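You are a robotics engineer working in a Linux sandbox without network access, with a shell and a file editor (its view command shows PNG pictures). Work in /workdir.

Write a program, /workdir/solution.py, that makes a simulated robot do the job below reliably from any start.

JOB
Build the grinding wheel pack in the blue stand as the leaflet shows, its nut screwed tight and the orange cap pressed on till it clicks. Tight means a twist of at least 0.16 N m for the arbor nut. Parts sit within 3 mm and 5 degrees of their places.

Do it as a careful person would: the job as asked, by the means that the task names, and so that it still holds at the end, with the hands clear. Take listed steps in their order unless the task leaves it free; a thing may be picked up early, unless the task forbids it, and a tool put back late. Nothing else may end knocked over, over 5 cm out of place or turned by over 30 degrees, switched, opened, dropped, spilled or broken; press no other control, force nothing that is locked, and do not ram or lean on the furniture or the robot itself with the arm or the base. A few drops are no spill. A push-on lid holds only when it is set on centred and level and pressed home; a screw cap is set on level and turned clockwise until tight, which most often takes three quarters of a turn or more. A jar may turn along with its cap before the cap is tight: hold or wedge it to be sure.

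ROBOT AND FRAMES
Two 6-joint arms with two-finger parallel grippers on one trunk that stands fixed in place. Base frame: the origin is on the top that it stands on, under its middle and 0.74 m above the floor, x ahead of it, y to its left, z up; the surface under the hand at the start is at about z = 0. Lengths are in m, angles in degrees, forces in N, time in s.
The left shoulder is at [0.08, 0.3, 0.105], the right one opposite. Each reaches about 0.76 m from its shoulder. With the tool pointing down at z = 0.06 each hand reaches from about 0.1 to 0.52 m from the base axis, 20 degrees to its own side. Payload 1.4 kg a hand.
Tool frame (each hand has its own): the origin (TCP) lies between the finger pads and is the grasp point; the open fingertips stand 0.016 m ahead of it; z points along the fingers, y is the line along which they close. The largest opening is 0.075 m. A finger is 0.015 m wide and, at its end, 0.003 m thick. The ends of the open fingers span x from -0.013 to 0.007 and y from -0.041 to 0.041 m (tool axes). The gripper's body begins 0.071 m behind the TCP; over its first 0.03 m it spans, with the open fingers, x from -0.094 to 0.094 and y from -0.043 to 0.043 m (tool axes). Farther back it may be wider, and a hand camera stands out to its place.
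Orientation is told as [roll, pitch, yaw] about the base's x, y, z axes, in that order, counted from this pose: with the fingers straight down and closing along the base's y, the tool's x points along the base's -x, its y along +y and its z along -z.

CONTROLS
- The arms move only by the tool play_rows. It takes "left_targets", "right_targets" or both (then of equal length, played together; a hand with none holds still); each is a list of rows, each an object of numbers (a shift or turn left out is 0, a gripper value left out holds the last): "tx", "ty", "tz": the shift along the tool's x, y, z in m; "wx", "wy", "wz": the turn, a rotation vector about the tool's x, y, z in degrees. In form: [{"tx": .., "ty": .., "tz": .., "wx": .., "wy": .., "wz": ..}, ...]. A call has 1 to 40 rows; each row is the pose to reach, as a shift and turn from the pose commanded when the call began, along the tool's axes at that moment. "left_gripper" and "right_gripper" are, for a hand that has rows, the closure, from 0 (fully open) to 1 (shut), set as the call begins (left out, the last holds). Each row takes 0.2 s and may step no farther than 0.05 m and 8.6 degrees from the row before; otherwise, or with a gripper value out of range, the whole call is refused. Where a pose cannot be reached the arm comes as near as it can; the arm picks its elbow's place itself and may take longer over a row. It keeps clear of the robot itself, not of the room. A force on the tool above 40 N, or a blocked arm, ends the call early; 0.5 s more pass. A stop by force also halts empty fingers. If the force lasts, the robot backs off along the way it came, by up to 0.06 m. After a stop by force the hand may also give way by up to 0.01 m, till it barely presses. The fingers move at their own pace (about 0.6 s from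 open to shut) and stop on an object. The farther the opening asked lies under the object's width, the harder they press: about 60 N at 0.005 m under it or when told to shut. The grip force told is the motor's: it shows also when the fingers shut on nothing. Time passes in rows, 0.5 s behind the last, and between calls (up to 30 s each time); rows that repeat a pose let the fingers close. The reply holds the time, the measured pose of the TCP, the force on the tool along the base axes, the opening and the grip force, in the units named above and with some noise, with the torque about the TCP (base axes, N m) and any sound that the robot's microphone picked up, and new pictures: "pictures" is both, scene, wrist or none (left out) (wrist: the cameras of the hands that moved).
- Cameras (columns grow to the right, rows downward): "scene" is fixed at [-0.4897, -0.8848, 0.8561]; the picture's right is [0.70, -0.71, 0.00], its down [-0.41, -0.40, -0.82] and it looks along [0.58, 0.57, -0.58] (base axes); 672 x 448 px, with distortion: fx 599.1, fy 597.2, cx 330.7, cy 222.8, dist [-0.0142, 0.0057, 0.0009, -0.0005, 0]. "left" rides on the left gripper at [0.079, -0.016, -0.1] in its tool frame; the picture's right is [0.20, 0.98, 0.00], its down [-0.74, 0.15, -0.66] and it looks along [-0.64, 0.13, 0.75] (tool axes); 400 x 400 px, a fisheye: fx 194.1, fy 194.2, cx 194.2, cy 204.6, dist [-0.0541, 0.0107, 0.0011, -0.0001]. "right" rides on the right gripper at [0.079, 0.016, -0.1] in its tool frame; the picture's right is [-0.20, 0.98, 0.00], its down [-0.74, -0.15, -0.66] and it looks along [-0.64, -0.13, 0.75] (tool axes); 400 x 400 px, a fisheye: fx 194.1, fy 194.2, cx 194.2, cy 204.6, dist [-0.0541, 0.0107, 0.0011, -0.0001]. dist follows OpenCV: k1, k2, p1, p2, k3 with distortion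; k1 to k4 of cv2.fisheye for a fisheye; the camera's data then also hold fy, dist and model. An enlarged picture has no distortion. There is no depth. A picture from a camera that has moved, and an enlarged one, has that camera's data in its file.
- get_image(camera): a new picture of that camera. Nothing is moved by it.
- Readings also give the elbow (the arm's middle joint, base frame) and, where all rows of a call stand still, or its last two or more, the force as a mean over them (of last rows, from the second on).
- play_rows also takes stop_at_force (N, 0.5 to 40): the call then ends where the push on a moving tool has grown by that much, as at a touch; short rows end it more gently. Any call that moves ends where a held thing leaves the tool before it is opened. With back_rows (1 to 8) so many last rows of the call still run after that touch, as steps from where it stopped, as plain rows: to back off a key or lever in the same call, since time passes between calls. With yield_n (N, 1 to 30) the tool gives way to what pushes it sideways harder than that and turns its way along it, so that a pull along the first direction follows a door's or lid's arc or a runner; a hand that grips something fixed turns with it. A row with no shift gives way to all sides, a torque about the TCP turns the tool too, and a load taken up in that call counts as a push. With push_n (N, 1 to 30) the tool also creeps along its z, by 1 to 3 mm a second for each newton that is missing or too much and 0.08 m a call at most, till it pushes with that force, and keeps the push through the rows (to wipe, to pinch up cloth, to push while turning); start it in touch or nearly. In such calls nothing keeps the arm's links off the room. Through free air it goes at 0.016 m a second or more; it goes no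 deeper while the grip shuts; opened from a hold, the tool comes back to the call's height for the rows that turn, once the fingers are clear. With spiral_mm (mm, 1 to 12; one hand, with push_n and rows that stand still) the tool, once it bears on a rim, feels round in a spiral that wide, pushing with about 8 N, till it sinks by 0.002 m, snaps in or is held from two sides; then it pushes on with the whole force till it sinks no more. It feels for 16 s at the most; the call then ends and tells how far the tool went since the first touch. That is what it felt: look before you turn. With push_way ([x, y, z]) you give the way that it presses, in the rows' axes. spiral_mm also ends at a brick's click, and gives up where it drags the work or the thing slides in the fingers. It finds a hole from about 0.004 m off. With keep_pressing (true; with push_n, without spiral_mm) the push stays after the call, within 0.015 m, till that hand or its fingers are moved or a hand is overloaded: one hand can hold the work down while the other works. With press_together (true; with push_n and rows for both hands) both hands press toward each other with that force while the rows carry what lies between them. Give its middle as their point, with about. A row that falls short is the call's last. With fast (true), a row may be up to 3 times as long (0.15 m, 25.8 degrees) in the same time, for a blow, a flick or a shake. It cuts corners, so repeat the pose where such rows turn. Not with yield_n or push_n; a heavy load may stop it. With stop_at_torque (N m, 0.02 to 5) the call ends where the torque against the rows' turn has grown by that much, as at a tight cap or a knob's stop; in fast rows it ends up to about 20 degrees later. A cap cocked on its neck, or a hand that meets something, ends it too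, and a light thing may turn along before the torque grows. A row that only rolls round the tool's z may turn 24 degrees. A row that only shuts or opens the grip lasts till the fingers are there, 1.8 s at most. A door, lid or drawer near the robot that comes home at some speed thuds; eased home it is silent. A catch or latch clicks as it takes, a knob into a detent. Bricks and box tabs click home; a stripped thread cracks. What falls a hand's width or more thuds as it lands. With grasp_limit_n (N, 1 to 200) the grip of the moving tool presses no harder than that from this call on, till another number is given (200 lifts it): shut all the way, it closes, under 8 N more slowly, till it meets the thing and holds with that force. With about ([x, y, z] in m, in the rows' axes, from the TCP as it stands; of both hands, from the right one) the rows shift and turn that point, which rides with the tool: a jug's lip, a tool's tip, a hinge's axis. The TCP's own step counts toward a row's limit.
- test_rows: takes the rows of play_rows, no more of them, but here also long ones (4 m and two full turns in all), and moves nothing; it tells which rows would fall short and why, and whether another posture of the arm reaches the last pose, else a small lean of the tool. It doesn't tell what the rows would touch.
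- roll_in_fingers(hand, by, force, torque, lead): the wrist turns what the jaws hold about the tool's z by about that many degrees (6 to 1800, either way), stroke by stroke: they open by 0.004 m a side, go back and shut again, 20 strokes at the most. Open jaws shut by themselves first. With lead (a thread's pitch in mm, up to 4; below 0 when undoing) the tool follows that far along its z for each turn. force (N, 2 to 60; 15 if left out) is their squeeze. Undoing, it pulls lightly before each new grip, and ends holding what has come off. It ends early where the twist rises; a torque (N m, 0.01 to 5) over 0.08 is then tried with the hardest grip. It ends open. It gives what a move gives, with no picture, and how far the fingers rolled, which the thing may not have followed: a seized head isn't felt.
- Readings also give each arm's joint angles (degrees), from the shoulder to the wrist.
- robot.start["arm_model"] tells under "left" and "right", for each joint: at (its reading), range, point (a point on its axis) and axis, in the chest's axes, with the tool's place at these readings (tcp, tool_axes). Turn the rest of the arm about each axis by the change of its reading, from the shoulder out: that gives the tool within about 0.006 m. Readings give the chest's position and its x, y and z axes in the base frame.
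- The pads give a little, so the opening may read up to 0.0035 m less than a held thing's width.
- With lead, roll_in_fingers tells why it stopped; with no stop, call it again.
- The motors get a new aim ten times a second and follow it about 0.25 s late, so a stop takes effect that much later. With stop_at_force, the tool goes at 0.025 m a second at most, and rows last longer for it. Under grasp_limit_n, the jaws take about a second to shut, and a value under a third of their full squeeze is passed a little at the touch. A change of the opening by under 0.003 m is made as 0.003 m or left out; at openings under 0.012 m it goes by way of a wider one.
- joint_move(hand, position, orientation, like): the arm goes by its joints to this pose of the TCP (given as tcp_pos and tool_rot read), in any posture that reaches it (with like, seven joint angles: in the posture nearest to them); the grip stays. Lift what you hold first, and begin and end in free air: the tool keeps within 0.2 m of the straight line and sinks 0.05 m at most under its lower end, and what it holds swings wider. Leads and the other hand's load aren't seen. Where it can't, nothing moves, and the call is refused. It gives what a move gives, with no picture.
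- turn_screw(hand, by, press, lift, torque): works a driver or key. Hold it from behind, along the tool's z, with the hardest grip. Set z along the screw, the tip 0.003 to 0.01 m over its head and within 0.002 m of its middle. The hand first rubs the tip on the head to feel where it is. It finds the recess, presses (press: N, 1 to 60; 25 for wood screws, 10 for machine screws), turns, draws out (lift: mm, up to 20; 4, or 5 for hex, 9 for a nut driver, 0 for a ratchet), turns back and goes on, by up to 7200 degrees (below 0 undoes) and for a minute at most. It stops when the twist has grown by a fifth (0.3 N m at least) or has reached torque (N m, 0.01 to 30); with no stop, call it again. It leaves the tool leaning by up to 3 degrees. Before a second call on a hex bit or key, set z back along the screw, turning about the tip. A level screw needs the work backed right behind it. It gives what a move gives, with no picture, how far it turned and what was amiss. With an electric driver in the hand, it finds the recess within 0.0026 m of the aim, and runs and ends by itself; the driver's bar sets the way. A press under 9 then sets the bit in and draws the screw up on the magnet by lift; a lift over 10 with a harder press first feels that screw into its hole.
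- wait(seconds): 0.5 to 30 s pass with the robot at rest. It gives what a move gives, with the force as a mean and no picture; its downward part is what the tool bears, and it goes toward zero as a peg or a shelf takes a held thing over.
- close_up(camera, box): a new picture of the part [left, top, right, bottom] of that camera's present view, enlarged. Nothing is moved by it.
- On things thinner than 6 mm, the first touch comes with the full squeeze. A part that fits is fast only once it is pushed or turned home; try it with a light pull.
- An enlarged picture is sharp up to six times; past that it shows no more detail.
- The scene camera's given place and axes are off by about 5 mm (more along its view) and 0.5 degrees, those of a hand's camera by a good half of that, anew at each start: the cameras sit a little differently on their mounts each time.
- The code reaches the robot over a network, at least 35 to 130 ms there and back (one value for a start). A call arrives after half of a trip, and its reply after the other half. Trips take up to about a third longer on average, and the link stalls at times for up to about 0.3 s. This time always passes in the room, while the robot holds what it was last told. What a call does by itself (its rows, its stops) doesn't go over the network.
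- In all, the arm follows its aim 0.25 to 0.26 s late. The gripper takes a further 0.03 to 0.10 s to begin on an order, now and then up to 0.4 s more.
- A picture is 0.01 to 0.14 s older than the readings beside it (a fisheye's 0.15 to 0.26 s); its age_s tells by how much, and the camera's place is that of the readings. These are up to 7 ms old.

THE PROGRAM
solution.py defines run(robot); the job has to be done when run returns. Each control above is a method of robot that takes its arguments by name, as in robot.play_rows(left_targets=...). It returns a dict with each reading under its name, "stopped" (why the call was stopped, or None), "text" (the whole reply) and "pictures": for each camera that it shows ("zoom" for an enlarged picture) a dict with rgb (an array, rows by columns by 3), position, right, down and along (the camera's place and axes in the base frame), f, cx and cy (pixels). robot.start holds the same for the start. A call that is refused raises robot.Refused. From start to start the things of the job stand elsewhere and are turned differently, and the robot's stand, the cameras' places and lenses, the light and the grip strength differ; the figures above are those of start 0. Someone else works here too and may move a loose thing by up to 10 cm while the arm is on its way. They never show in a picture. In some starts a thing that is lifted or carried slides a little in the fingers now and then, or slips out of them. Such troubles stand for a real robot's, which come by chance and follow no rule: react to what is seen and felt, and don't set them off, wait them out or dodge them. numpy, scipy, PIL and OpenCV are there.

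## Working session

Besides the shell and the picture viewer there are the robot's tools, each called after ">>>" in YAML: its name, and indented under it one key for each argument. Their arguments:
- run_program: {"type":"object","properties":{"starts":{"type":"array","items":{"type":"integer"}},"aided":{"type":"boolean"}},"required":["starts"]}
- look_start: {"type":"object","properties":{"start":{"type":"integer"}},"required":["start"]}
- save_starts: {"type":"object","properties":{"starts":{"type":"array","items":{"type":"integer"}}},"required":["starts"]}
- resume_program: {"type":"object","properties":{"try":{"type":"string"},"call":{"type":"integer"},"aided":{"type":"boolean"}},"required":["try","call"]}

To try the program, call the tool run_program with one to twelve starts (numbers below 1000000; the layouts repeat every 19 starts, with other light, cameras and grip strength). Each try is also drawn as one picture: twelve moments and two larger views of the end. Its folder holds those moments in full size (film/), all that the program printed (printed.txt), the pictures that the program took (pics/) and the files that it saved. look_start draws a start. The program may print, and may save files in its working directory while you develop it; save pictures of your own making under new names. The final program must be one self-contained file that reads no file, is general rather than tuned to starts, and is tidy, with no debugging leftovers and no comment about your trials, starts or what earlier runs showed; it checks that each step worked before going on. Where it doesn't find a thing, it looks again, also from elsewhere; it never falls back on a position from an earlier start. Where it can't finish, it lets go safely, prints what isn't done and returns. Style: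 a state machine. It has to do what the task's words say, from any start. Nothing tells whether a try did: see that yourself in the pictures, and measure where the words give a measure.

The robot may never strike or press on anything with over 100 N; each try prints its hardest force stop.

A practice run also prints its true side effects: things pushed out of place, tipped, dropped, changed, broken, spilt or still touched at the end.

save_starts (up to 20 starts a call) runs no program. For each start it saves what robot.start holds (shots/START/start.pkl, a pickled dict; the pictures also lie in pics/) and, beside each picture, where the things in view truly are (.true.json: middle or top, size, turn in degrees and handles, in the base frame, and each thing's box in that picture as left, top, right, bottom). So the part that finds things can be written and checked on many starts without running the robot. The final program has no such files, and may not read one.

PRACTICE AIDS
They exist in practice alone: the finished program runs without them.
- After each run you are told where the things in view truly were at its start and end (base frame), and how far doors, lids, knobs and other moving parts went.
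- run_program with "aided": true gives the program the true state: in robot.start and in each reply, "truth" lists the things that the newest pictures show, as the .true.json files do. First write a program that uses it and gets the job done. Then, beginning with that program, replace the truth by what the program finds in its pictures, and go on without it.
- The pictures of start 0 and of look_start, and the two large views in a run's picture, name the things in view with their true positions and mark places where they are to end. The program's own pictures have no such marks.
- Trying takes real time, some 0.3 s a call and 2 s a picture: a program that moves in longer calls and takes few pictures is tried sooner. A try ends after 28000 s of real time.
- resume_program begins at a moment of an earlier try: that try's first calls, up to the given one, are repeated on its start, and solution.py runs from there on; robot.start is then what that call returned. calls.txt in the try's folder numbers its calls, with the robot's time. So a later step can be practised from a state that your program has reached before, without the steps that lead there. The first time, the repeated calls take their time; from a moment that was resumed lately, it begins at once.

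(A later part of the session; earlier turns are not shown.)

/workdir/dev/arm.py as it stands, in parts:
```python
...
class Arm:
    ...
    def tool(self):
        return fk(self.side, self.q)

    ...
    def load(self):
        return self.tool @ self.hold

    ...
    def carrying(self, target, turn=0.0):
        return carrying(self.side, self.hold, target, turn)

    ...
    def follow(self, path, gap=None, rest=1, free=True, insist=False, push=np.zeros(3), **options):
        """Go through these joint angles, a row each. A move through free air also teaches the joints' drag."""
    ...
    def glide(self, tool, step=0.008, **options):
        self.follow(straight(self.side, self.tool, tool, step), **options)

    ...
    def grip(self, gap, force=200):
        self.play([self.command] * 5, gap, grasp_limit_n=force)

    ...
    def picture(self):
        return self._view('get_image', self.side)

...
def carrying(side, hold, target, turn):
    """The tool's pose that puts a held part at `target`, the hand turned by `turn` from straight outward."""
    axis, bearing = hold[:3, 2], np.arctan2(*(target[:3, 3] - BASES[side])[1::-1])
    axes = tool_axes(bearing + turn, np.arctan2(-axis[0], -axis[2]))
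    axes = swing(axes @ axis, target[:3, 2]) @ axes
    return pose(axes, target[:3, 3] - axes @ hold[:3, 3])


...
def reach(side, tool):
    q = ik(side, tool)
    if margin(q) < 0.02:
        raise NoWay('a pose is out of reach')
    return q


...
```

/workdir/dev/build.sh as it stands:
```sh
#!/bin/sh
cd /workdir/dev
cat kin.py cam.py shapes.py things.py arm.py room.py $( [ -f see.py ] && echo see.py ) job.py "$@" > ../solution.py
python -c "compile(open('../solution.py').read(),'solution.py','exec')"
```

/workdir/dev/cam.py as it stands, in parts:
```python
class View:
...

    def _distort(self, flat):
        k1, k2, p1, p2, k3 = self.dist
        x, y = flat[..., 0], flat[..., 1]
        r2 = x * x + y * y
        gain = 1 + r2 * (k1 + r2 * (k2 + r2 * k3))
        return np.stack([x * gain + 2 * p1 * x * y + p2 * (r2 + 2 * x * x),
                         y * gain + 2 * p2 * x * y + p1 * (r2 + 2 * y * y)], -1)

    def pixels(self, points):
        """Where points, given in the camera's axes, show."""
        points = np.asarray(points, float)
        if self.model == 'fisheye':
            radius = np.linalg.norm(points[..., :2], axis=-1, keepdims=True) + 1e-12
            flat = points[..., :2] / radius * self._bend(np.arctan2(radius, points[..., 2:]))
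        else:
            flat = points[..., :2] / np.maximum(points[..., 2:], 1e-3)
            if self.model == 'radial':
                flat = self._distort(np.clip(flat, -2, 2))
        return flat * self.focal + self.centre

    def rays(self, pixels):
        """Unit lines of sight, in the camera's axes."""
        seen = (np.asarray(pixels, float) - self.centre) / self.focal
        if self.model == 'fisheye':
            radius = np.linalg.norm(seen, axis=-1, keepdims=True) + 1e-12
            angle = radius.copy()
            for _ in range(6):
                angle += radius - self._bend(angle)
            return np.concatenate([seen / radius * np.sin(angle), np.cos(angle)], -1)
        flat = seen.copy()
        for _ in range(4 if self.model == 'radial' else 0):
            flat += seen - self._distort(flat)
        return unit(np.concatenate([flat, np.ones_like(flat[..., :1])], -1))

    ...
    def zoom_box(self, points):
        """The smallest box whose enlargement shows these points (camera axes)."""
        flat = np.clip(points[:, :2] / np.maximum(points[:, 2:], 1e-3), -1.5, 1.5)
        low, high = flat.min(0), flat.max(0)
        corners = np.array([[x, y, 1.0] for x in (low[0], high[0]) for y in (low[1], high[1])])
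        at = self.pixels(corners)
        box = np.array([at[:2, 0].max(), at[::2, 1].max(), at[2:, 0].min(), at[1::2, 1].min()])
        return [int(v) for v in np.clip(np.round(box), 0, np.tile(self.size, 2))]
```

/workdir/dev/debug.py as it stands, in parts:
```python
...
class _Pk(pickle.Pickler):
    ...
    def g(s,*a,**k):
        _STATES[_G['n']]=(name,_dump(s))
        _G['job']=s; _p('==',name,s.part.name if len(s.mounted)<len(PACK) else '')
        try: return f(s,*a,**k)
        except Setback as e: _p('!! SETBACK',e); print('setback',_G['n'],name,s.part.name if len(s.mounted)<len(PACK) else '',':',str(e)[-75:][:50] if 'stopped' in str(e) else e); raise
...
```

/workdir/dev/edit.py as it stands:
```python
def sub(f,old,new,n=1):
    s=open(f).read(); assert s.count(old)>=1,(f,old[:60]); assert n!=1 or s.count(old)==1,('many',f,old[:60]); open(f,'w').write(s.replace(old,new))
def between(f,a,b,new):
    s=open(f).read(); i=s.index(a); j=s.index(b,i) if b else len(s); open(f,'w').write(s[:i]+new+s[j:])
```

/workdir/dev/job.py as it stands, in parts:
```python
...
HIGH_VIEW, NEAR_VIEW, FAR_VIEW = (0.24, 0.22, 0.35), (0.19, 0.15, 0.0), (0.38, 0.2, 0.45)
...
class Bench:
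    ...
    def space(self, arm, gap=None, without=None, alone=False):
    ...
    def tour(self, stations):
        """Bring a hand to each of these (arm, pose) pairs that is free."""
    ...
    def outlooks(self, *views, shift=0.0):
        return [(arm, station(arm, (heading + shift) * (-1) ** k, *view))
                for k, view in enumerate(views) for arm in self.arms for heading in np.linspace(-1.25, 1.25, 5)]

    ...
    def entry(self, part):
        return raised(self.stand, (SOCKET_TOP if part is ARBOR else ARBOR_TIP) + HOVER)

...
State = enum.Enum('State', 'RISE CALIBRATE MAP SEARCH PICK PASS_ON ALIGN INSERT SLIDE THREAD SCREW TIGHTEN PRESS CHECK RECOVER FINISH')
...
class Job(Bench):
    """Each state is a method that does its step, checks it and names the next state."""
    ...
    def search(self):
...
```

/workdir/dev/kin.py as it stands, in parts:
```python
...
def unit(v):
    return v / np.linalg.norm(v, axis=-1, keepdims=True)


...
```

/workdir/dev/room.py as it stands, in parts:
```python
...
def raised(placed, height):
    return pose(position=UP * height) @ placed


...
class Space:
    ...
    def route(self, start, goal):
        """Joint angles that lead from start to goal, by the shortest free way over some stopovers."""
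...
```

```bash
cd /workdir; grep -v "    move" runs/042_start61/log.txt | awk -F'[][ ]' '{c=$2+0; if (c>=58 && c<=125 || c>=533 && c<=563|| c>=1017 && c<=1095) print}' | cut -c1-170 | grep -v "colour\|TEXT"
```

```text
[59 128s]   fit#56 arbor nut m 0.79 at [346.9   9.6  11. ] tilt 0.5 moved [ 6.9 -0.4  7.  -0.2  0.5  0.3] | vs truth [-15.1  -3.4   3. ] tilt 0
[59 128s]   note arbor nut [346.9   9.6  11. ]
[60 128s]   fit#57 gold flat wheel m 0.89 at [  71.1 -102.1    2. ] tilt 0.6 moved [  3.1 -12.1  -2.   -0.3   0.5   0.4] | vs truth [-13.9  -2.    2. ] tilt 0
[60 128s]   fit#58 yellow spacer m 0.25 at [ 82.2 -88.9  11.6] tilt 18.0 moved [ 14.2   1.1   7.6 -17.9   1.8   1. ] | vs truth [-216.5  371.5    3.1] tilt 0
[60 128s]   fit#59 brass washer m 0.28 at [ 81.4 -93.5  14.9] tilt 25.8 moved [ 13.4  -3.5  10.9 -25.   -6.5   2.6] | vs truth [-486.1 -192.8   14.5] tilt 0
[60 128s]   fit#60 orange cap m 0.21 at [ 56.  -96.6   9.6] tilt 7.4 moved [-12.   -6.6   5.6  -7.4   0.1  -1. ] | vs truth [-144.   238.4    9. ] tilt 0
[60 128s]   note gold flat wheel [  71.1 -102.1    2. ]
[61 128s]   fit#61 purple cup wheel m 0.69 at [147.   79.3   1.9] tilt 0.4 moved [ 3.  -2.7 -2.1 -0.3  0.3  0.2] | vs truth [-11.   -1.7   1.4] tilt 0
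[61 128s]   note purple cup wheel [147.   79.3   1.9]
[62 128s]   fit#62 blue spacer m 0.10 at [ 263.1 -157.8    7. ] tilt 19.2 moved [ -8.9 -11.8   3.   18.9   3.4  -1.3] | vs truth [-144.5  107.8    0.1] tilt 29
[63 128s]   fit#63 green bevel wheel m 0.91 at [353.7 149.6   7.1] tilt 0.5 moved [ 9.7 -0.4  3.1 -0.2  0.5  1.1] | vs truth [-9.2 -5.4 -0.9] tilt 0
[63 128s]   note green bevel wheel [353.7 149.6   7.1]
[64 128s]   fit#64 blue spacer m 0.23 at [-45.  -36.2   1. ] tilt 34.6 moved [19.  29.8 -3.  34.4 -3.2  0.6] | vs truth [-453.4  227.5   -6.8] tilt 29
[67 135s]   fit#65 blue spacer m 0.37 at [ 281.5 -174.    12.9] tilt 1.2 moved [ 13.5 -36.    8.9   0.9   0.8   0.1] | vs truth [-126.4   93.9    6.4] tilt 29
[70 139s]   fit#66 gold flat wheel m 0.18 at [542.2  89.3  -2.1] tilt 18.4 moved [ 18.2 -20.7  -6.1  -6.8  17.1  -3.9] | vs truth [458.7 189.9  -2.3] tilt 0
[70 139s]   fit#67 yellow spacer m 0.44 at [503.9 122.1  17.3] tilt 2.0 moved [-20.1  12.1  13.3   1.    1.8   0.2] | vs truth [205.3 578.9   9.3] tilt 0
[70 139s]   fit#68 brass washer m 0.90 at [552.9  96.7  -7.6] tilt 0.5 moved [ 28.9 -13.3 -11.6   0.3   0.4  -0.3] | vs truth [-14.   -4.3  -7.6] tilt 0
[70 139s]   fit#69 orange cap m 0.38 at [534.5 101.    1.8] tilt 10.6 moved [10.5 -9.  -2.2 -7.3  7.6 -0.1] | vs truth [335.5 436.    1.2] tilt 0
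[70 139s]   note brass washer [552.9  96.7  -7.6]
[71 139s]   fit#70 gold flat wheel m 0.11 at [226.1 277.    8. ] tilt 22.8 moved [ -9.9  11.    4.  -18.9  12.6  -1.2] | vs truth [142.2 378.6   7.6] tilt 0
[71 139s]   fit#71 yellow spacer m 0.22 at [230.9 262.3  -1.4] tilt 21.6 moved [ -5.1  -3.7  -5.4 -19.1  10.1   1.4] | vs truth [-66.3 722.9 -10.2] tilt 0
[71 139s]   fit#72 brass washer m 0.12 at [231.2 265.4  -0.8] tilt 12.3 moved [ -4.8  -0.6  -4.8 -10.4  -6.4   1. ] | vs truth [-336.2  165.2   -0.9] tilt 0
[75 146s]   fit#73 gold flat wheel m 0.17 at [ 289.9 -454.7    6.3] tilt 24.6 moved [ 9.9  7.3  2.3  8.6 23.   2.7] | vs truth [ 206.8 -355.4    5.9] tilt 0
[75 146s]   fit#74 yellow spacer m 0.94 at [ 282.5 -463.2    5.8] tilt 1.3 moved [ 2.5 -1.2  1.8 -1.2  0.5  0. ] | vs truth [-16.4  -6.   -2.2] tilt 0
[75 146s]   fit#75 brass washer m 0.39 at [ 282.9 -463.9   14.2] tilt 23.2 moved [  2.9  -1.9  10.2 -20.7 -10.4   0.7] | vs truth [-284.8 -563.5   13.9] tilt 0
[75 146s]   note yellow spacer [ 282.5 -463.2    5.8]
[76 146s]   fit#76 first red spacer m 0.85 at [ 176.2 -511.9    0.9] tilt 1.6 moved [ 4.2 -5.9 -3.1 -1.5  0.5 -0.3] | vs truth [-17.7  -5.7   0.9] tilt 0
[76 146s]   fit#77 second red spacer m 0.85 at [ 176.2 -511.9    0.9] tilt 1.6 moved [ 4.2 -5.9 -3.1 -1.5  0.5 -0.3] | vs truth [-17.7  -5.7   0.9] tilt 0
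[76 146s]   note first red spacer [ 176.2 -511.9    0.9]
[79 151s]   fit#78 blue spacer m 0.94 at [ 392.6 -274.9    3.5] tilt 29.2 moved [  8.6  -0.9  -0.5 -29.1   2.2   1.7] | vs truth [-15.1  -3.3  -4. ] tilt 29
[79 151s]   note blue spacer [ 392.6 -274.9    3.5]
[80 151s]   fit#79 first red spacer m 0.90 at [ 332.1 -321.4    3.8] tilt 1.0 moved [ 4.1  0.6 -0.2 -0.6 -0.8  0. ] | vs truth [-14.9  -3.4  -4.2] tilt 0
[80 151s]   fit#80 second red spacer m 0.90 at [ 332.1 -321.4    3.8] tilt 1.0 moved [ 4.1  0.6 -0.2 -0.6 -0.8  0. ] | vs truth [-14.9  -3.4  -4.2] tilt 0
[80 151s]   note second red spacer [ 332.1 -321.4    3.8]
[81 151s]   fit#81 arbor m 0.73 at [ 346.7 -488.6   10.4] tilt 0.9 moved [-2.1  2.3  2.4 -0.6  0.6  0.1] | vs truth [-18.4  -1.8   1.4] tilt 0
[81 151s]   note arbor [ 346.7 -488.6   10.4]
[83 155s] !! SETBACK the box must be [left, top, right, bottom]
[83 155s] == recover arbor
[83 155s] == map arbor
[101 184s]   fit#82 other m 0.82 at [309.8  65.2  -1.5] tilt 0.2 moved [ 5.8  7.2 -1.5  0.   0.2 -1.2] 
[101 184s]   fit#83 other m 0.83 at [307.9  68.1  -2.2] tilt 0.1 moved [ 3.9 10.1 -2.2  0.   0.1 -0.8] 
[101 184s]   fit#84 other m 0.48 at [302.8  66.6  -1.7] tilt 0.1 moved [-1.2  8.6 -1.7  0.1  0.1 -1.4] 
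[101 184s]   fit#85 other m 0.00 at [304.  58.   0.] tilt 0.0 moved [-0. -0.  0.  0.  0.  0.] 
[101 184s]   fit#86 other m 0.00 at [304.  58.   0.] tilt 0.0 moved [-0. -0.  0.  0.  0.  0.] 
[101 184s]   fit#87 other m 0.49 at [302.7  69.4   0.1] tilt 0.0 moved [-1.3 11.4  0.1 -0.   0.  -0.5] 
[101 184s]   fit#88 other m 0.90 at [307.3  68.1  -1.1] tilt 0.1 moved [ 3.3 10.1 -1.1 -0.1  0.  -0.6] 
[101 184s]   fit#89 other m 0.91 at [310.8  69.3  -0.4] tilt 0.1 moved [ 6.8 11.3 -0.4  0.   0.1 -1. ] 
[101 184s]   fit#90 other m 0.78 at [ 308.5 -411.3   -0.2] tilt 0.0 moved [-3.5 -9.3 -0.2  0.   0.  -3.2] 
[101 184s]   fit#91 other m 0.72 at [ 307.9 -404.2   -0.6] tilt 0.0 moved [-4.1 -2.2 -0.6  0.   0.  -3.2] 
[101 184s]   fit#92 other m 0.00 at [ 312. -402.   -0.] tilt 0.0 moved [ 0. -0. -0.  0.  0.  0.] 
[101 184s]   fit#93 other m 0.54 at [ 311.8 -404.9   -0.8] tilt 0.1 moved [-0.2 -2.9 -0.8  0.   0.1 -3.2] 
[101 184s]   fit#94 other m 0.77 at [ 310.6 -404.3   -1.3] tilt 0.1 moved [-1.4 -2.3 -1.3 -0.   0.1 -3.3] 
[101 184s]   fit#95 other m 0.80 at [ 310.4 -403.3   -0.7] tilt 0.1 moved [-1.6 -1.3 -0.7 -0.   0.1 -3.4] 
[101 184s]   fit#96 other m 0.63 at [ 310.6 -405.2   -0.7] tilt 0.1 moved [-1.4 -3.2 -0.7 -0.   0.1 -3.9] 
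[101 184s]   fit#97 other m 0.09 at [ 315.2 -392.9   -0. ] tilt 0.0 moved [ 3.2  9.1 -0.  -0.   0.   5.9] 
[101 184s]   fit#98 other m 0.81 at [ 441.5 -182.9   -0.1] tilt 0.1 moved [ 1.5 -0.9 -0.1 -0.1  0.1 -0.6] 
[101 184s]   fit#99 other m 0.84 at [ 440.  -179.    -0.1] tilt 0.0 moved [-0.   3.  -0.1 -0.   0.  -0.4] 
[101 184s]   fit#100 other m 0.62 at [ 438.9 -176.7   -1.8] tilt 0.2 moved [-1.1  5.3 -1.8 -0.2  0.2  0.2] 
[101 184s]   fit#101 other m 0.02 at [ 440.5 -180.4    0. ] tilt 0.0 moved [ 0.5  1.6  0.  -0.  -0.   1.4] 
[101 184s]   fit#102 other m 0.71 at [ 441.  -183.7   -1.2] tilt 0.1 moved [ 1.  -1.7 -1.2  0.1  0.1  1.1] 
[101 184s]   fit#103 other m 0.75 at [ 444.6 -183.9   -1.5] tilt 0.2 moved [ 4.6 -1.9 -1.5 -0.1  0.2 -0.3] 
[101 184s]   fit#104 other m 0.78 at [ 446.2 -184.9   -0.6] tilt 0.1 moved [ 6.2 -2.9 -0.6 -0.1  0.1 -0.2] 
[101 184s]   fit#105 other m 0.79 at [ 444.7 -183.     0.2] tilt 0.0 moved [ 4.7 -1.   0.2  0.   0.  -1.7] 
[101 184s]   fit#106 other m 0.53 at [ 490.4 -196.    -0.7] tilt 0.0 moved [-1.6  2.  -0.7  0.   0.  -6.3] 
[101 184s]   fit#107 other m 0.39 at [ 479.2 -187.8   -0.3] tilt 0.0 moved [-12.8  10.2  -0.3   0.   -0.   -3.2] 
[101 184s]   fit#108 other m 0.47 at [ 478.2 -190.2    0. ] tilt 0.0 moved [-13.8   7.8   0.    0.   -0.   -5. ] 
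[101 184s]   fit#109 other m 0.02 at [ 492.5 -197.1    0. ] tilt 0.0 moved [ 0.5  0.9  0.  -0.  -0.   1. ] 
[101 184s]   fit#110 other m 0.48 at [ 496.2 -190.4   -2. ] tilt 0.2 moved [ 4.2  7.6 -2.   0.2  0.1 -8.7] 
[101 184s]   fit#111 other m 0.38 at [ 471.1 -209.1   -1.2] tilt 0.0 moved [-20.9 -11.1  -1.2  -0.    0.   -3.7] 
[101 184s]   fit#112 other m 0.50 at [ 492.4 -214.8   -1.2] tilt 0.1 moved [  0.4 -16.8  -1.2   0.1   0.1  -8.3] 
[101 184s]   fit#113 other m 0.39 at [ 495.5 -195.7    0. ] tilt 0.0 moved [3.5 2.3 0.  0.  0.  1.2] 
[101 184s]   fit#114 other m 0.26 at [ 401.6 -160.8    0. ] tilt 0.0 moved [  1.6 -10.8   0.   -0.    0.    2.2] 
[101 184s]   fit#115 other m 0.23 at [ 388.5 -150.7   -0.1] tilt 0.0 moved [-11.5  -0.7  -0.1  -0.   -0.   -3.8] 
[101 184s]   fit#116 other m 0.18 at [ 404.1 -154.7   -1.1] tilt 0.1 moved [ 4.1 -4.7 -1.1 -0.1  0.1  4.9] 
[101 184s]   fit#117 other m 0.02 at [ 400.3 -149.2    0. ] tilt 0.0 moved [ 0.3  0.8  0.  -0.   0.  -0.2] 
[101 184s]   fit#118 other m 0.24 at [ 398.4 -158.3    1.2] tilt 0.1 moved [-1.6 -8.3  1.2 -0.1 -0.   0.7] 
[101 184s]   fit#119 other m 0.30 at [ 395.3 -149.    -0.9] tilt 0.1 moved [-4.7  1.  -0.9 -0.1  0.   0.5] 
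[101 184s]   fit#120 other m 0.31 at [ 414.2 -145.     1.5] tilt 0.2 moved [14.2  5.   1.5 -0.2 -0.1  0.6] 
[101 184s]   fit#121 other m 0.30 at [ 393.5 -153.8    0.3] tilt 0.0 moved [-6.5 -3.8  0.3  0.  -0.  -1.2] 
[101 184s] == search arbor
[106 202s]   fit#122 arbor m 0.73 at [ 347.3 -489.6   10.7] tilt 0.9 moved [-1.   1.   2.7 -0.6  0.7  0. ] | vs truth [-17.8  -2.9   1.7] tilt 0
[106 202s]   note arbor [ 347.3 -489.6   10.7]
[106 202s] == pick arbor
[106 202s]   grasp right turn 0 lean 30 lift 0.0 0.0
[107 204s]     grip (0.05,) gap 50.0 0.0
[110 207s]   fit#123 arbor m 0.61 at [ 349.6 -490.8    8.9] tilt 1.1 moved [ 2.3 -1.2 -1.9 -0.5 -0.4  0. ] | vs truth [-16.1  -3.3  -0.1] tilt 0
[110 207s]   note arbor [ 349.6 -490.8    8.9]
[110 207s]   grasp right turn 0 lean 30 lift 0.0 0.0
[114 212s]   fit#124 arbor m 0.66 at [ 347.9 -490.9    9.3] tilt 1.1 moved [-1.7 -0.1  0.5  0.4  0.6 -0.7] | vs truth [-17.   -3.9   0.3] tilt 0
[114 212s]   note arbor [ 347.9 -490.9    9.3]
[117 217s]     grip (0.0,) gap 19.1 57.1
[119 219s]   fit#125 arbor m 0.68 at [ 347.4 -489.3   49.8] tilt 1.8 moved [-1.1 -0.1 -0.4  0.4  1.  -0. ] | vs truth [-15.3  -2.8   0.8] tilt 1
[119 219s] == align arbor
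[122 225s]   fit#126 arbor m 0.74 at [ 274.4 -154.5   55.8] tilt 0.5 moved [-0.3 -1.  -2.6 -0.5  0.3  0.1] | vs truth [-13.   -3.2  -0.2] tilt 1
[123 225s]   fit#127 stand m 0.86 at [ 275.  -155.2    0.2] tilt 0.1 moved [ 0.5 -0.7  0.2 -0.   0.1 -0.1] 
[123 225s] == insert arbor
[125 227s]   fit#128 stand m 0.85 at [ 275.  -155.6    0.4] tilt 0.0 moved [-0.  -0.3  0.4  0.   0.  -0. ] 
[533 1040s]     grip (0.0,) gap 38.8 57.3
[535 1044s]   twist push 27 Tz 0.36 z 153.4 r nut [0.289, -0.152, 0.165] y133.0 t0 | arbor [0.289, -0.152, 0.103] y153.0 t0 rel 340.0
[537 1048s]     grip (np.float64(0.054),) gap 53.8 0.1
[540 1054s]     grip (0.0,) gap 38.4 56.6
[542 1058s]   twist push 31 Tz 0.36 z 151.3 r nut [0.29, -0.152, 0.165] y98.0 t0 | arbor [0.29, -0.152, 0.103] y122.0 t0 rel 336.0
[544 1062s]     grip (np.float64(0.054),) gap 54.3 0.0
[544 1062s] == check arbor nut
[546 1064s]   fit#210 stand m 0.75 at [ 274.9 -156.     0.2] tilt 0.4 moved [ 0.  -1.9  0.2  0.2  0.4  0.2] 
[547 1064s]   fit#211 arbor nut m 0.59 at [ 275.8 -156.1  159.2] tilt 0.3 moved [-0.2  0.5 -0.  -0.1 -0.6 -0. ] | vs truth [-14.3  -4.1   0.2] tilt 0
[547 1064s]   note arbor nut [ 275.8 -156.1  159.2]
[547 1064s] == pick orange cap
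[547 1064s] == search orange cap
[553 1076s]   fit#212 orange cap m 0.24 at [235.2 267.7   2.8] tilt 22.4 moved [ 3.2  5.7 -1.2 21.8 -5.2 -0.7] | vs truth [ 34.5 598.9   1.7] tilt 0
[562 1090s] !! SETBACK the box must be [left, top, right, bottom]
[562 1090s] == recover orange cap
[562 1090s] == map orange cap
[1017 2050s] !! SETBACK the box must be [left, top, right, bottom]
[1017 2050s] == recover orange cap
[1017 2050s] == map orange cap
[1035 2079s]   fit#780 other m 0.82 at [310.2  66.   -1.4] tilt 0.2 moved [ 10.2 -12.   -1.4  -0.    0.2  -1.1] 
[1035 2079s]   fit#781 other m 0.78 at [307.2  68.   -2.4] tilt 0.1 moved [  7.2 -10.   -2.4   0.    0.1  -0.9] 
[1035 2079s]   fit#782 other m 0.48 at [303.4  66.5  -1.6] tilt 0.1 moved [  3.4 -11.5  -1.6   0.1   0.1  -1.2] 
[1035 2079s]   fit#783 other m 0.00 at [300.  78.   0.] tilt 0.0 moved [-0. -0.  0.  0.  0.  0.] 
[1035 2079s]   fit#784 other m 0.00 at [300.  78.   0.] tilt 0.0 moved [-0. -0.  0.  0.  0.  0.] 
[1035 2079s]   fit#785 other m 0.25 at [304.9  73.9  -0.1] tilt 0.0 moved [ 4.9 -4.1 -0.1  0.  -0.   3.9] 
[1035 2079s]   fit#786 other m 0.88 at [307.4  69.7  -1.1] tilt 0.1 moved [ 7.4 -8.3 -1.1 -0.1  0.  -0.6] 
[1035 2079s]   fit#787 other m 0.88 at [309.7  70.3  -0.7] tilt 0.1 moved [ 9.7 -7.7 -0.7  0.   0.1 -0.9] 
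[1035 2079s]   fit#788 other m 0.54 at [ 310.  -406.3    0.1] tilt 0.1 moved [ -2.  -12.3   0.1   0.1   0.   -3.6] 
[1035 2079s]   fit#789 other m 0.59 at [ 307.7 -401.4   -0.3] tilt 0.1 moved [-4.3 -7.4 -0.3  0.1  0.  -3. ] 
[1035 2079s]   fit#790 other m 0.00 at [ 312. -394.   -0.] tilt 0.0 moved [ 0.  0. -0.  0.  0.  0.] 
[1035 2079s]   fit#791 other m 0.60 at [ 311.4 -404.6   -0.4] tilt 0.0 moved [ -0.6 -10.6  -0.4   0.    0.   -3. ] 
[1035 2079s]   fit#792 other m 0.87 at [ 311.2 -403.3   -1.3] tilt 0.1 moved [-0.8 -9.3 -1.3 -0.   0.1 -3.2] 
[1035 2079s]   fit#793 other m 0.87 at [ 310.  -403.5   -0.7] tilt 0.1 moved [-2.  -9.5 -0.7 -0.1  0.1 -3.5] 
[1035 2079s]   fit#794 other m 0.65 at [ 310.  -404.2   -0.7] tilt 0.1 moved [ -2.  -10.2  -0.7  -0.    0.1  -4. ] 
[1035 2079s]   fit#795 other m 0.17 at [ 311.  -378.5   -0.1] tilt 0.0 moved [-1.  15.5 -0.1 -0.   0.  -1.2] 
[1035 2079s]   fit#796 other m 0.79 at [ 442.4 -182.    -0.1] tilt 0.1 moved [ 2.4 -4.  -0.1 -0.   0.  -0.3] 
[1035 2079s]   fit#797 other m 0.85 at [ 438.7 -179.    -0.1] tilt 0.0 moved [-1.3 -1.  -0.1  0.   0.  -0.4] 
[1035 2079s]   fit#798 other m 0.63 at [ 440.  -176.5   -1.7] tilt 0.2 moved [ 0.   1.5 -1.7 -0.1  0.2  0.4] 
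[1035 2079s]   fit#799 other m 0.03 at [ 438.7 -179.2   -0. ] tilt 0.0 moved [-1.3 -1.2 -0.   0.  -0.  -0. ] 
[1035 2079s]   fit#800 other m 0.72 at [ 441.5 -182.2   -1.1] tilt 0.1 moved [ 1.5 -4.2 -1.1  0.   0.1  1.2] 
[1035 2079s]   fit#801 other m 0.73 at [ 444.  -183.4   -1.6] tilt 0.2 moved [ 4.  -5.4 -1.6 -0.1  0.2 -0.1] 
[1035 2079s]   fit#802 other m 0.70 at [ 446.4 -182.9   -0.7] tilt 0.1 moved [ 6.4 -4.9 -0.7 -0.   0.1 -0.5] 
[1035 2079s]   fit#803 other m 0.67 at [ 443.6 -181.8   -0. ] tilt 0.0 moved [ 3.6 -3.8 -0.   0.   0.  -1.8] 
[1035 2079s]   fit#804 other m 0.54 at [ 488.1 -194.2   -0.7] tilt 0.0 moved [ 4.1  7.8 -0.7  0.   0.  -0.8] 
[1035 2079s]   fit#805 other m 0.69 at [ 476.7 -190.8   -0.2] tilt 0.0 moved [-7.3 11.2 -0.2 -0.  -0.  -0.8] 
[1035 2079s]   fit#806 other m 0.49 at [ 477.8 -190.8   -0.5] tilt 0.0 moved [-6.2 11.2 -0.5 -0.   0.   0.4] 
[1035 2079s]   fit#807 other m 0.03 at [ 483.3 -206.4   -0. ] tilt 0.0 moved [-0.7 -4.4 -0.  -0.  -0.  -0.2] 
[1035 2079s]   fit#808 other m 0.49 at [ 494.3 -188.5   -1.8] tilt 0.2 moved [10.3 13.5 -1.8  0.1  0.1 -3. ] 
[1035 2079s]   fit#809 other m 0.54 at [ 451.2 -191.8   -1.3] tilt 0.1 moved [-32.8  10.2  -1.3  -0.    0.1  -2.7] 
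[1035 2079s]   fit#810 other m 0.46 at [ 474.6 -204.1   -0.7] tilt 0.1 moved [-9.4 -2.1 -0.7  0.1  0.  -2.7] 
[1035 2079s]   fit#811 other m 0.46 at [ 475.6 -195.    -0.1] tilt 0.0 moved [-8.4  7.  -0.1  0.   0.   3.7] 
[1035 2079s]   fit#812 other m 0.40 at [ 532.9 -194.4   -0.4] tilt 0.0 moved [-7.1 -4.4 -0.4 -0.   0.   4.3] 
[1035 2079s]   fit#813 other m 0.27 at [ 539.  -188.6   -0. ] tilt 0.0 moved [-1.   1.4 -0.   0.  -0.  -0.9] 
[1035 2079s]   fit#814 other m 0.31 at [ 545.3 -188.2   -0.1] tilt 0.0 moved [ 5.3  1.8 -0.1 -0.  -0.   1.2] 
[1035 2079s]   fit#815 other m 0.00 at [ 540. -190.    0.] tilt 0.0 moved [-0. -0.  0.  0.  0.  0.] 
[1035 2079s]   fit#816 other m 0.26 at [ 544.3 -197.4   -0.3] tilt 0.1 moved [  4.3  -7.4  -0.3   0.1   0.  -17.5] 
[1035 2079s]   fit#817 other m 0.30 at [ 538.  -203.3   -1.4] tilt 0.1 moved [ -2.  -13.3  -1.4  -0.1   0.    2.5] 
[1035 2079s]   fit#818 other m 0.29 at [ 545.8 -180.5   -0.1] tilt 0.0 moved [ 5.8  9.5 -0.1  0.   0.  -0. ] 
[1035 2079s]   fit#819 other m 0.46 at [ 530.5 -203.8   -0.7] tilt 0.0 moved [ -9.5 -13.8  -0.7  -0.    0.   -2.1] 
[1035 2079s] == search orange cap
[1041 2104s]   fit#820 orange cap m 0.24 at [235.8 269.8  -2.8] tilt 23.6 moved [ 3.8  7.8 -6.8 23.2 -4.1  0.1] | vs truth [ 35.3 600.8  -3.9] tilt 0
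[1060 2135s]   fit#821 orange cap m 0.32 at [236.6 263.    6.4] tilt 22.4 moved [  4.6   1.    2.4   6.9 -21.3   1. ] | vs truth [ 33.9 596.1   5.3] tilt 0
[1063 2138s]   fit#822 orange cap m 0.23 at [242.2 264.8   5.9] tilt 6.6 moved [ 6.2  2.8  1.9 -6.5 -1.   0.7] | vs truth [ 42.1 599.6   5.4] tilt 0
[1069 2156s]   fit#823 orange cap m 0.77 at [ 181.1 -338.2    2. ] tilt 0.6 moved [ 1.1 -4.2 -2.  -0.5  0.3 -0.2] | vs truth [-18.8  -4.1   1.5] tilt 0
[1069 2156s]   note orange cap [ 181.1 -338.2    2. ]
[1069 2156s] == pick orange cap
[1069 2156s]   grasp right turn -40 lean 16 lift 0.0 0.0
[1070 2160s]     grip (np.float64(0.04),) gap 40.0 0.0
[1073 2166s]   fit#824 orange cap m 0.79 at [ 182.6 -336.9    1.2] tilt 1.0 moved [ 1.4  1.3 -0.8 -0.2  0.4  0.4] | vs truth [-17.4  -2.8   0.7] tilt 0
[1073 2166s]   note orange cap [ 182.6 -336.9    1.2]
[1073 2166s]   grasp right turn -40 lean 16 lift 0.0 0.0
[1077 2171s]   fit#825 orange cap m 0.65 at [ 183.  -337.4    0.8] tilt 0.9 moved [ 0.4 -0.5 -0.4  0.2  0.  -0. ] | vs truth [-16.9  -3.3   0.3] tilt 0
[1077 2171s]   note orange cap [ 183.  -337.4    0.8]
[1081 2177s]     grip (0.0,) gap 24.7 56.8
[1083 2179s]   fit#826 orange cap m 0.82 at [ 181.3 -335.4   25.9] tilt 1.4 moved [ 0.1 -0.6 -0.6  0.3  0.2 -0. ] | vs truth [-16.5  -3.4   0.4] tilt 1
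[1083 2179s] == align orange cap
[1086 2187s]   fit#827 orange cap m 0.70 at [ 276.3 -155.3  192.8] tilt 0.2 moved [ 0.2 -0.2 -0.1  0.1 -0.2  0. ] | vs truth [-14.6  -3.2   0.3] tilt 0
[1087 2187s]   fit#828 stand m 0.74 at [ 274.5 -154.8    0.5] tilt 0.3 moved [-0.5  1.2  0.5  0.2  0.2 -0.2] 
[1087 2187s] == press orange cap
[1090 2191s]   fit#829 stand m 0.74 at [ 274.6 -153.6    0.5] tilt 0.4 moved [0.2 1.2 0.5 0.4 0.3 0.2] 
[1092 2193s]   fit#830 stand m 0.73 at [ 275.3 -154.7   -0.4] tilt 0.4 moved [ 0.7 -1.  -0.4  0.4  0.1 -0.1] 
```

```bash
cd /workdir/dev; python3 - <<'E'
from edit import *
between('cam.py','''        box = np.array([at[:2, 0].max()''',None,'''        low, high = np.array([at[:2, 0].max(), at[::2, 1].max()]), np.array([at[2:, 0].min(), at[1::2, 1].min()])
        middle, half = (low + high) / 2, np.maximum((high - low) / 2, 12)
        return [int(v) for v in np.clip(np.round([middle - half, middle + half]), 0, self.size).ravel()]
''')
between('cam.py','    def _distort','    def pixels','')
sub('cam.py','''            if self.model == 'radial':
                flat = self._distort(np.clip(flat, -2, 2))
''','')
sub('cam.py','''        flat = seen.copy()
        for _ in range(4 if self.model == 'radial' else 0):
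            flat += seen - self._distort(flat)
        return unit(np.concatenate([flat, np.ones_like(flat[..., :1])], -1))''','''        return unit(np.concatenate([seen, np.ones_like(seen[..., :1])], -1))''')
E
cd ..; for f in runs/0[34]*/log.txt; do grep -n "SETBACK.*held thing left" $f | while read l; do n=${l%%:*}; echo "$f $(echo $l | cut -c1-75)"; head -$n $f | grep "fit#" | tail -1 | cut -c1-90; tail -n +$n $f | grep -m1 "move" | sed 's/miss.*z / z /'; tail -n +$n $f | grep -m1 "note" ; done; done 2>&1 | paste - - - - | sed 's/  */ /g; s/runs.//; s/log.txt//; s/!! SETBACK stopped//' | cut -c1-260
```

```text
034_start5/ 401:[254 439s]  in row 8 (left hand): the held thing left	[252 435s] fit#113 purple cup wheel m 0.68 at [378.7 245.4 31.4] tilt 0.6 moved [-0.8 -	[256 444s] move l 6 z 220.0	[258 444s] note purple cup wheel [374.2 204.8 11.3]
037_start13/ 645:[602 700s]  in row 6 (right hand): the held thing lef	[591 686s] fit#127 brass washer m 0.67 at [165.4 218.7 7.2] tilt 1.4 moved [-0.6 0.1 	[604 704s] move r 3 z 75.5	[602 700s] note brass washer [165.1 210. 0. ]
039_start32/ 236:[148 246s]  in row 6 (left hand): the held thing left	[142 238s] fit#82 gold flat wheel m 0.85 at [75.1 72. 1.2] tilt 0.3 moved [ 0.7 -0.5 	[150 250s] move l 3 z 77.8	[148 246s] note gold flat wheel [75. 71.2 0. ]
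039_start34/ 440:[293 480s]  in row 5 (left hand): the held thing left	[290 475s] fit#127 purple cup wheel m 0.65 at [244. 362.4 39. ] tilt 0.3 moved [-0. -	[295 484s] move l 3 z 169.4	[298 487s] note purple cup wheel [290.9 358.2 10.9]
039_start39/ 485:[328 556s]  in row 6 (left hand): the held thing left	[323 548s] fit#132 brass washer m 0.71 at [429.5 126.7 2.5] tilt 12.4 moved [ 0. 0.2	[330 559s] move l 3 z 74.0	[328 556s] note brass washer [436.5 127.8 0. ]
041_start52/ 580:[375 624s]  in row 6 (right hand): the held thing lef	[372 619s] fit#165 arbor nut m 0.74 at [207.7 225.8 36.4] tilt 0.8 moved [-0.6 -2. 0.	[377 627s] move r 3 z 198.3	[381 637s] note arbor nut [268.5 135.1 9.7]
041_start52/ 612:[397 666s]  in row 6 (right hand): the held thing lef	[394 661s] fit#169 arbor nut m 0.80 at [269.8 133.9 35.4] tilt 0.5 moved [ 0.2 0.2 0.	[399 669s] move r 3 z 196.1	[402 672s] note arbor nut [271.9 78.2 13.3]
041_start57/ 432:[281 477s]  in row 7 (left hand): the held thing left	[276 470s] fit#136 purple cup wheel m 0.67 at [156.9 64.2 1.2] tilt 0.4 moved [-0.6 -	[283 481s] move l 3 z 85.6	[281 477s] note purple cup wheel [157.6 61.3 0. ]
042_start61/ 577:[359 603s]  in row 6 (left hand): the held thing left	[356 599s] fit#191 brass washer m 0.83 at [552.8 95.6 19. ] tilt 0.9 moved [ 0.1 -0.3 	[361 607s] move l 2 z 200.6	[364 610s] note brass washer [450.3 50.4 -1.8]
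042_start65/ 355:[218 365s]  in row 4 (left hand): the held thing left	[215 360s] fit#121 green bevel wheel m 0.85 at [379. 252.8 30.5] tilt 1.4 moved [-0.2 	[220 369s] move l 3 z 129.0	[225 374s] note green bevel wheel [393.1 230.1 8.6]
```

```bash
cd /workdir; python3 - <<'E'
import glob,re,collections,numpy as np
n=collections.Counter(); ev=collections.defaultdict(list)
for f in sorted(glob.glob('runs/03[4-9]*/log.txt')+glob.glob('runs/04*/log.txt')):
    st=''
    for l in open(f):
        if '== ' in l: st=l.split('== ')[1].strip(); first=True
        m=re.search(r'fit#\d+ (.*?) m (\S+) at .* moved \[(.*?)\]',l)
        if m and st.startswith('align') and first and m[1]!='stand':
            first=False; v=np.array(m[3].split(),float); n[m[1]]+=1
            if np.linalg.norm(v[:3])>(4.5 if m[1]=='arbor' else 2.2) or np.hypot(*v[3:5])>4: ev[m[1]].append('%s:%.0f,%.0f/%.0f'%(f.split('start')[1][:-8],np.hypot(*v[:2]),v[2],np.hypot(*v[3:5])))
for k in n: print(k,n[k],ev[k])
E
```

```text
arbor 73 ['24:5,-0/2', '24:5,0/2', '30:3,-4/3']
first red spacer 70 ['0:3,-0/4', '22:2,0/6']
gold flat wheel 65 []
blue spacer 91 ['0:0,1/4', '6:0,1/4', '7:1,1/4', '22:1,0/4', '28:0,1/4']
green bevel wheel 63 []
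second red spacer 65 ['4:4,-0/6', '57:0,-0/5']
purple cup wheel 62 ['41:2,-0/7', '58:2,-0/7', '60:2,-0/7']
yellow spacer 62 []
brass washer 62 []
arbor nut 63 ['67:0,-5/1']
orange cap 62 ['36:2,-1/12', '66:0,-0/5']
```

```bash
cd /workdir; cat runs/03[4-9]*/printed.txt runs/04*/printed.txt | grep setback | grep -v "box must\|no way there\|stand is not" | sed 's/setback [0-9]* //' | cut -c1-75 | sort | uniq -c | sort -rn | head -40; cat dev/mkres.py; cat dev/x6.py | head -30
```

```text
     12 slide blue spacer : the blue spacer caught on its way down
     12 pick purple cup wheel : no hand can get at the purple cup wheel
      4 pick yellow spacer : the yellow spacer is not where it was expected
      4 pick orange cap : the orange cap is not where it was expected
      4 pick blue spacer : the blue spacer is not where it was expected
      4 insert arbor : the arbor caught on the rim of the socket
      3 slide first red spacer : the first red spacer caught on its way down
      3 pick first red spacer : the first red spacer is not where it was expected
      2 pick second red spacer : the second red spacer is not where it was expected
      2 pick brass washer : the brass washer is not where it was expected
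      2 pick brass washer : ): the held thing left the tool; the commanded pos
      2 pick arbor nut : something holds the hand back
      2 align arbor nut : ): the held thing left the tool; the commanded pos
      1 slide second red spacer : the second red spacer caught on its way down
      1 slide first red spacer : adings are from after the stop); the commanded pos
      1 pick yellow spacer : something holds the hand back
      1 pick purple cup wheel : the purple cup wheel is not where it was expected
      1 pick purple cup wheel : something holds the hand back
      1 pick purple cup wheel : ): the held thing left the tool; the commanded pos
      1 pick orange cap : something holds the hand back
      1 pick gold flat wheel : ): the held thing left the tool; the commanded pos
      1 pick arbor nut : the fingers missed the arbor nut
      1 pick arbor nut : the arbor nut is not where it was expected
      1 pass_on blue spacer : adings are from after the stop); the commanded pos
      1 insert arbor : the arbor caught on its way down
      1 align purple cup wheel : stopped in row 8 (left hand): the held thing left 
      1 align purple cup wheel : ): the held thing left the tool; the commanded pos
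      1 align green bevel wheel : ): the held thing left the tool; the commanded po
      1 align brass washer : ): the held thing left the tool; the commanded pos
import sys,pickle,glob
d=sorted(glob.glob(f'/workdir/runs/{sys.argv[1]}'))[-1]; S=pickle.load(open(d+'/states.pkl','rb')); n=int(sys.argv[2]); name,txt=S[n]
open('res.py','w').write(f"""
def _run(robot):
    _G['n']={n}
    job=_undump({txt!r},robot); state=State[{name.upper()!r}]
    for k,v in dict(catches=0,height=0.,turn=0.,failed=None,trouble='',vain_searches=0,is_fast=False).items(): job.__dict__.setdefault(k,v)
    return job.work(state)
    while state is not State.FINISH: state=getattr(job,state.name.lower())()
""")
print(d,n,name)
def _run(robot):
    J=Job(robot); J.rise(); L,R=J.arms; D=[]
    part=PACK[3]
    def test(arm,g,pl,tag):
        q=ik(arm.side,g.tool(pl))
        if margin(q)<.05: return
        qa=ik(arm.side,raised(g.tool(pl),0.0)@pose()); 
        mid=ik(arm.side,pose(position=0.07*level(arm.bearing(pl[:3,3]))*(1 if arm is R else -1)+UP*.03)@g.tool(pl))
        if margin(mid)<0.02: mid=(q+arm.command)/2
        path=joint_line(arm.side,arm.command,mid,.08,.3)+joint_line(arm.side,mid,q,.03,.3)
        try: t=robot.r.test_rows(**arm._rows(path))['text']
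        except robot.Refused: return
        D.append((tag,arm.side,q,len(path),t,J.arms[arm is L].command))
    R.grip(.046); L.grip(.046)
    R.play(joint_line('right',R.command,ik('right',station(R,.3,.22,.2,0.2)),.03,.1)); R.anchor()
    for r in (.08,.09,.105,.12,.14):
        pl=pose(position=BASES['right']+level(.3)*r)
        for turn in (0,30,-30,60,-60,90,-90,110,-110):
            for lean in (-48,-36,-24,-12,0,12,24):
                for roll in ((0.,) if abs(turn)<40 else (0.,.24*np.sign(turn))):
                    test(R,Grasp(R,part,.3+np.radians(turn),np.radians(lean),0.,roll),pl,(r,.3,turn,lean,roll))
    for park in (-.9,-1.5):
      R.play(joint_line('right',R.command,ik('right',station(R,park,.23 if park>-1 else .3,.25,.5)),.03,.1)); R.anchor()
      for r in (.09,.12):
        for b in (-.3,.15,.6,1.0):
            pl=pose(position=BASES['right']+level(b)*r)
            for turn in (-60,-30,0,30):
                for lean in (30,42,54):
                    test(L,Grasp(L,part,L.bearing(pl[:3,3])+np.radians(turn),np.radians(lean),0.,0.),pl,(r,b,turn,lean,park))
    pickle.dump(D,open('tests.pkl','wb'))
```

```bash
cd /workdir/dev; cat > x7.py <<'E'

def _align(s):
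    arm=s.arm; g=np.random.default_rng(int(s.robot.start['pictures']['left']['rgb'].sum()))
    path=s.space(arm).route(arm.q,reach(arm.side,arm.carrying(raised(s.entry(s.part),.006))))
    k=int(g.integers(0,6)); print('drop after',k,'of',len(path))
    if k: arm.follow(path[:k])
    print('at',arm.load[:3,3]*1000); arm.part=None
    arm.follow(path[k:k+2],gap=.03); arm.grip(.075); arm.glide(raised(arm.tool,max(.01,.22-arm.tool[2,3])),.02)
    V=[]
    for a in s.tour([p for p in s.outlooks(HIGH_VIEW,FAR_VIEW) if p[0] is arm]):
        v=a.picture(); V.append(dict(d={k:x for k,x in v.__dict__.items() if k not in('rgb','tone','covers')},png=cv2.imencode('.png',v.rgb)[1],gap=a.gap,mount=a.mount,side=a.side,tag='chart'))
    pickle.dump((V,_G['truth']),open('views.pkl','wb')); print(_G['truth']['grinding arbor'])
    return State.FINISH
Job.align=_align
E
./build.sh debug.py x7.py
```

```text
(no output)
```

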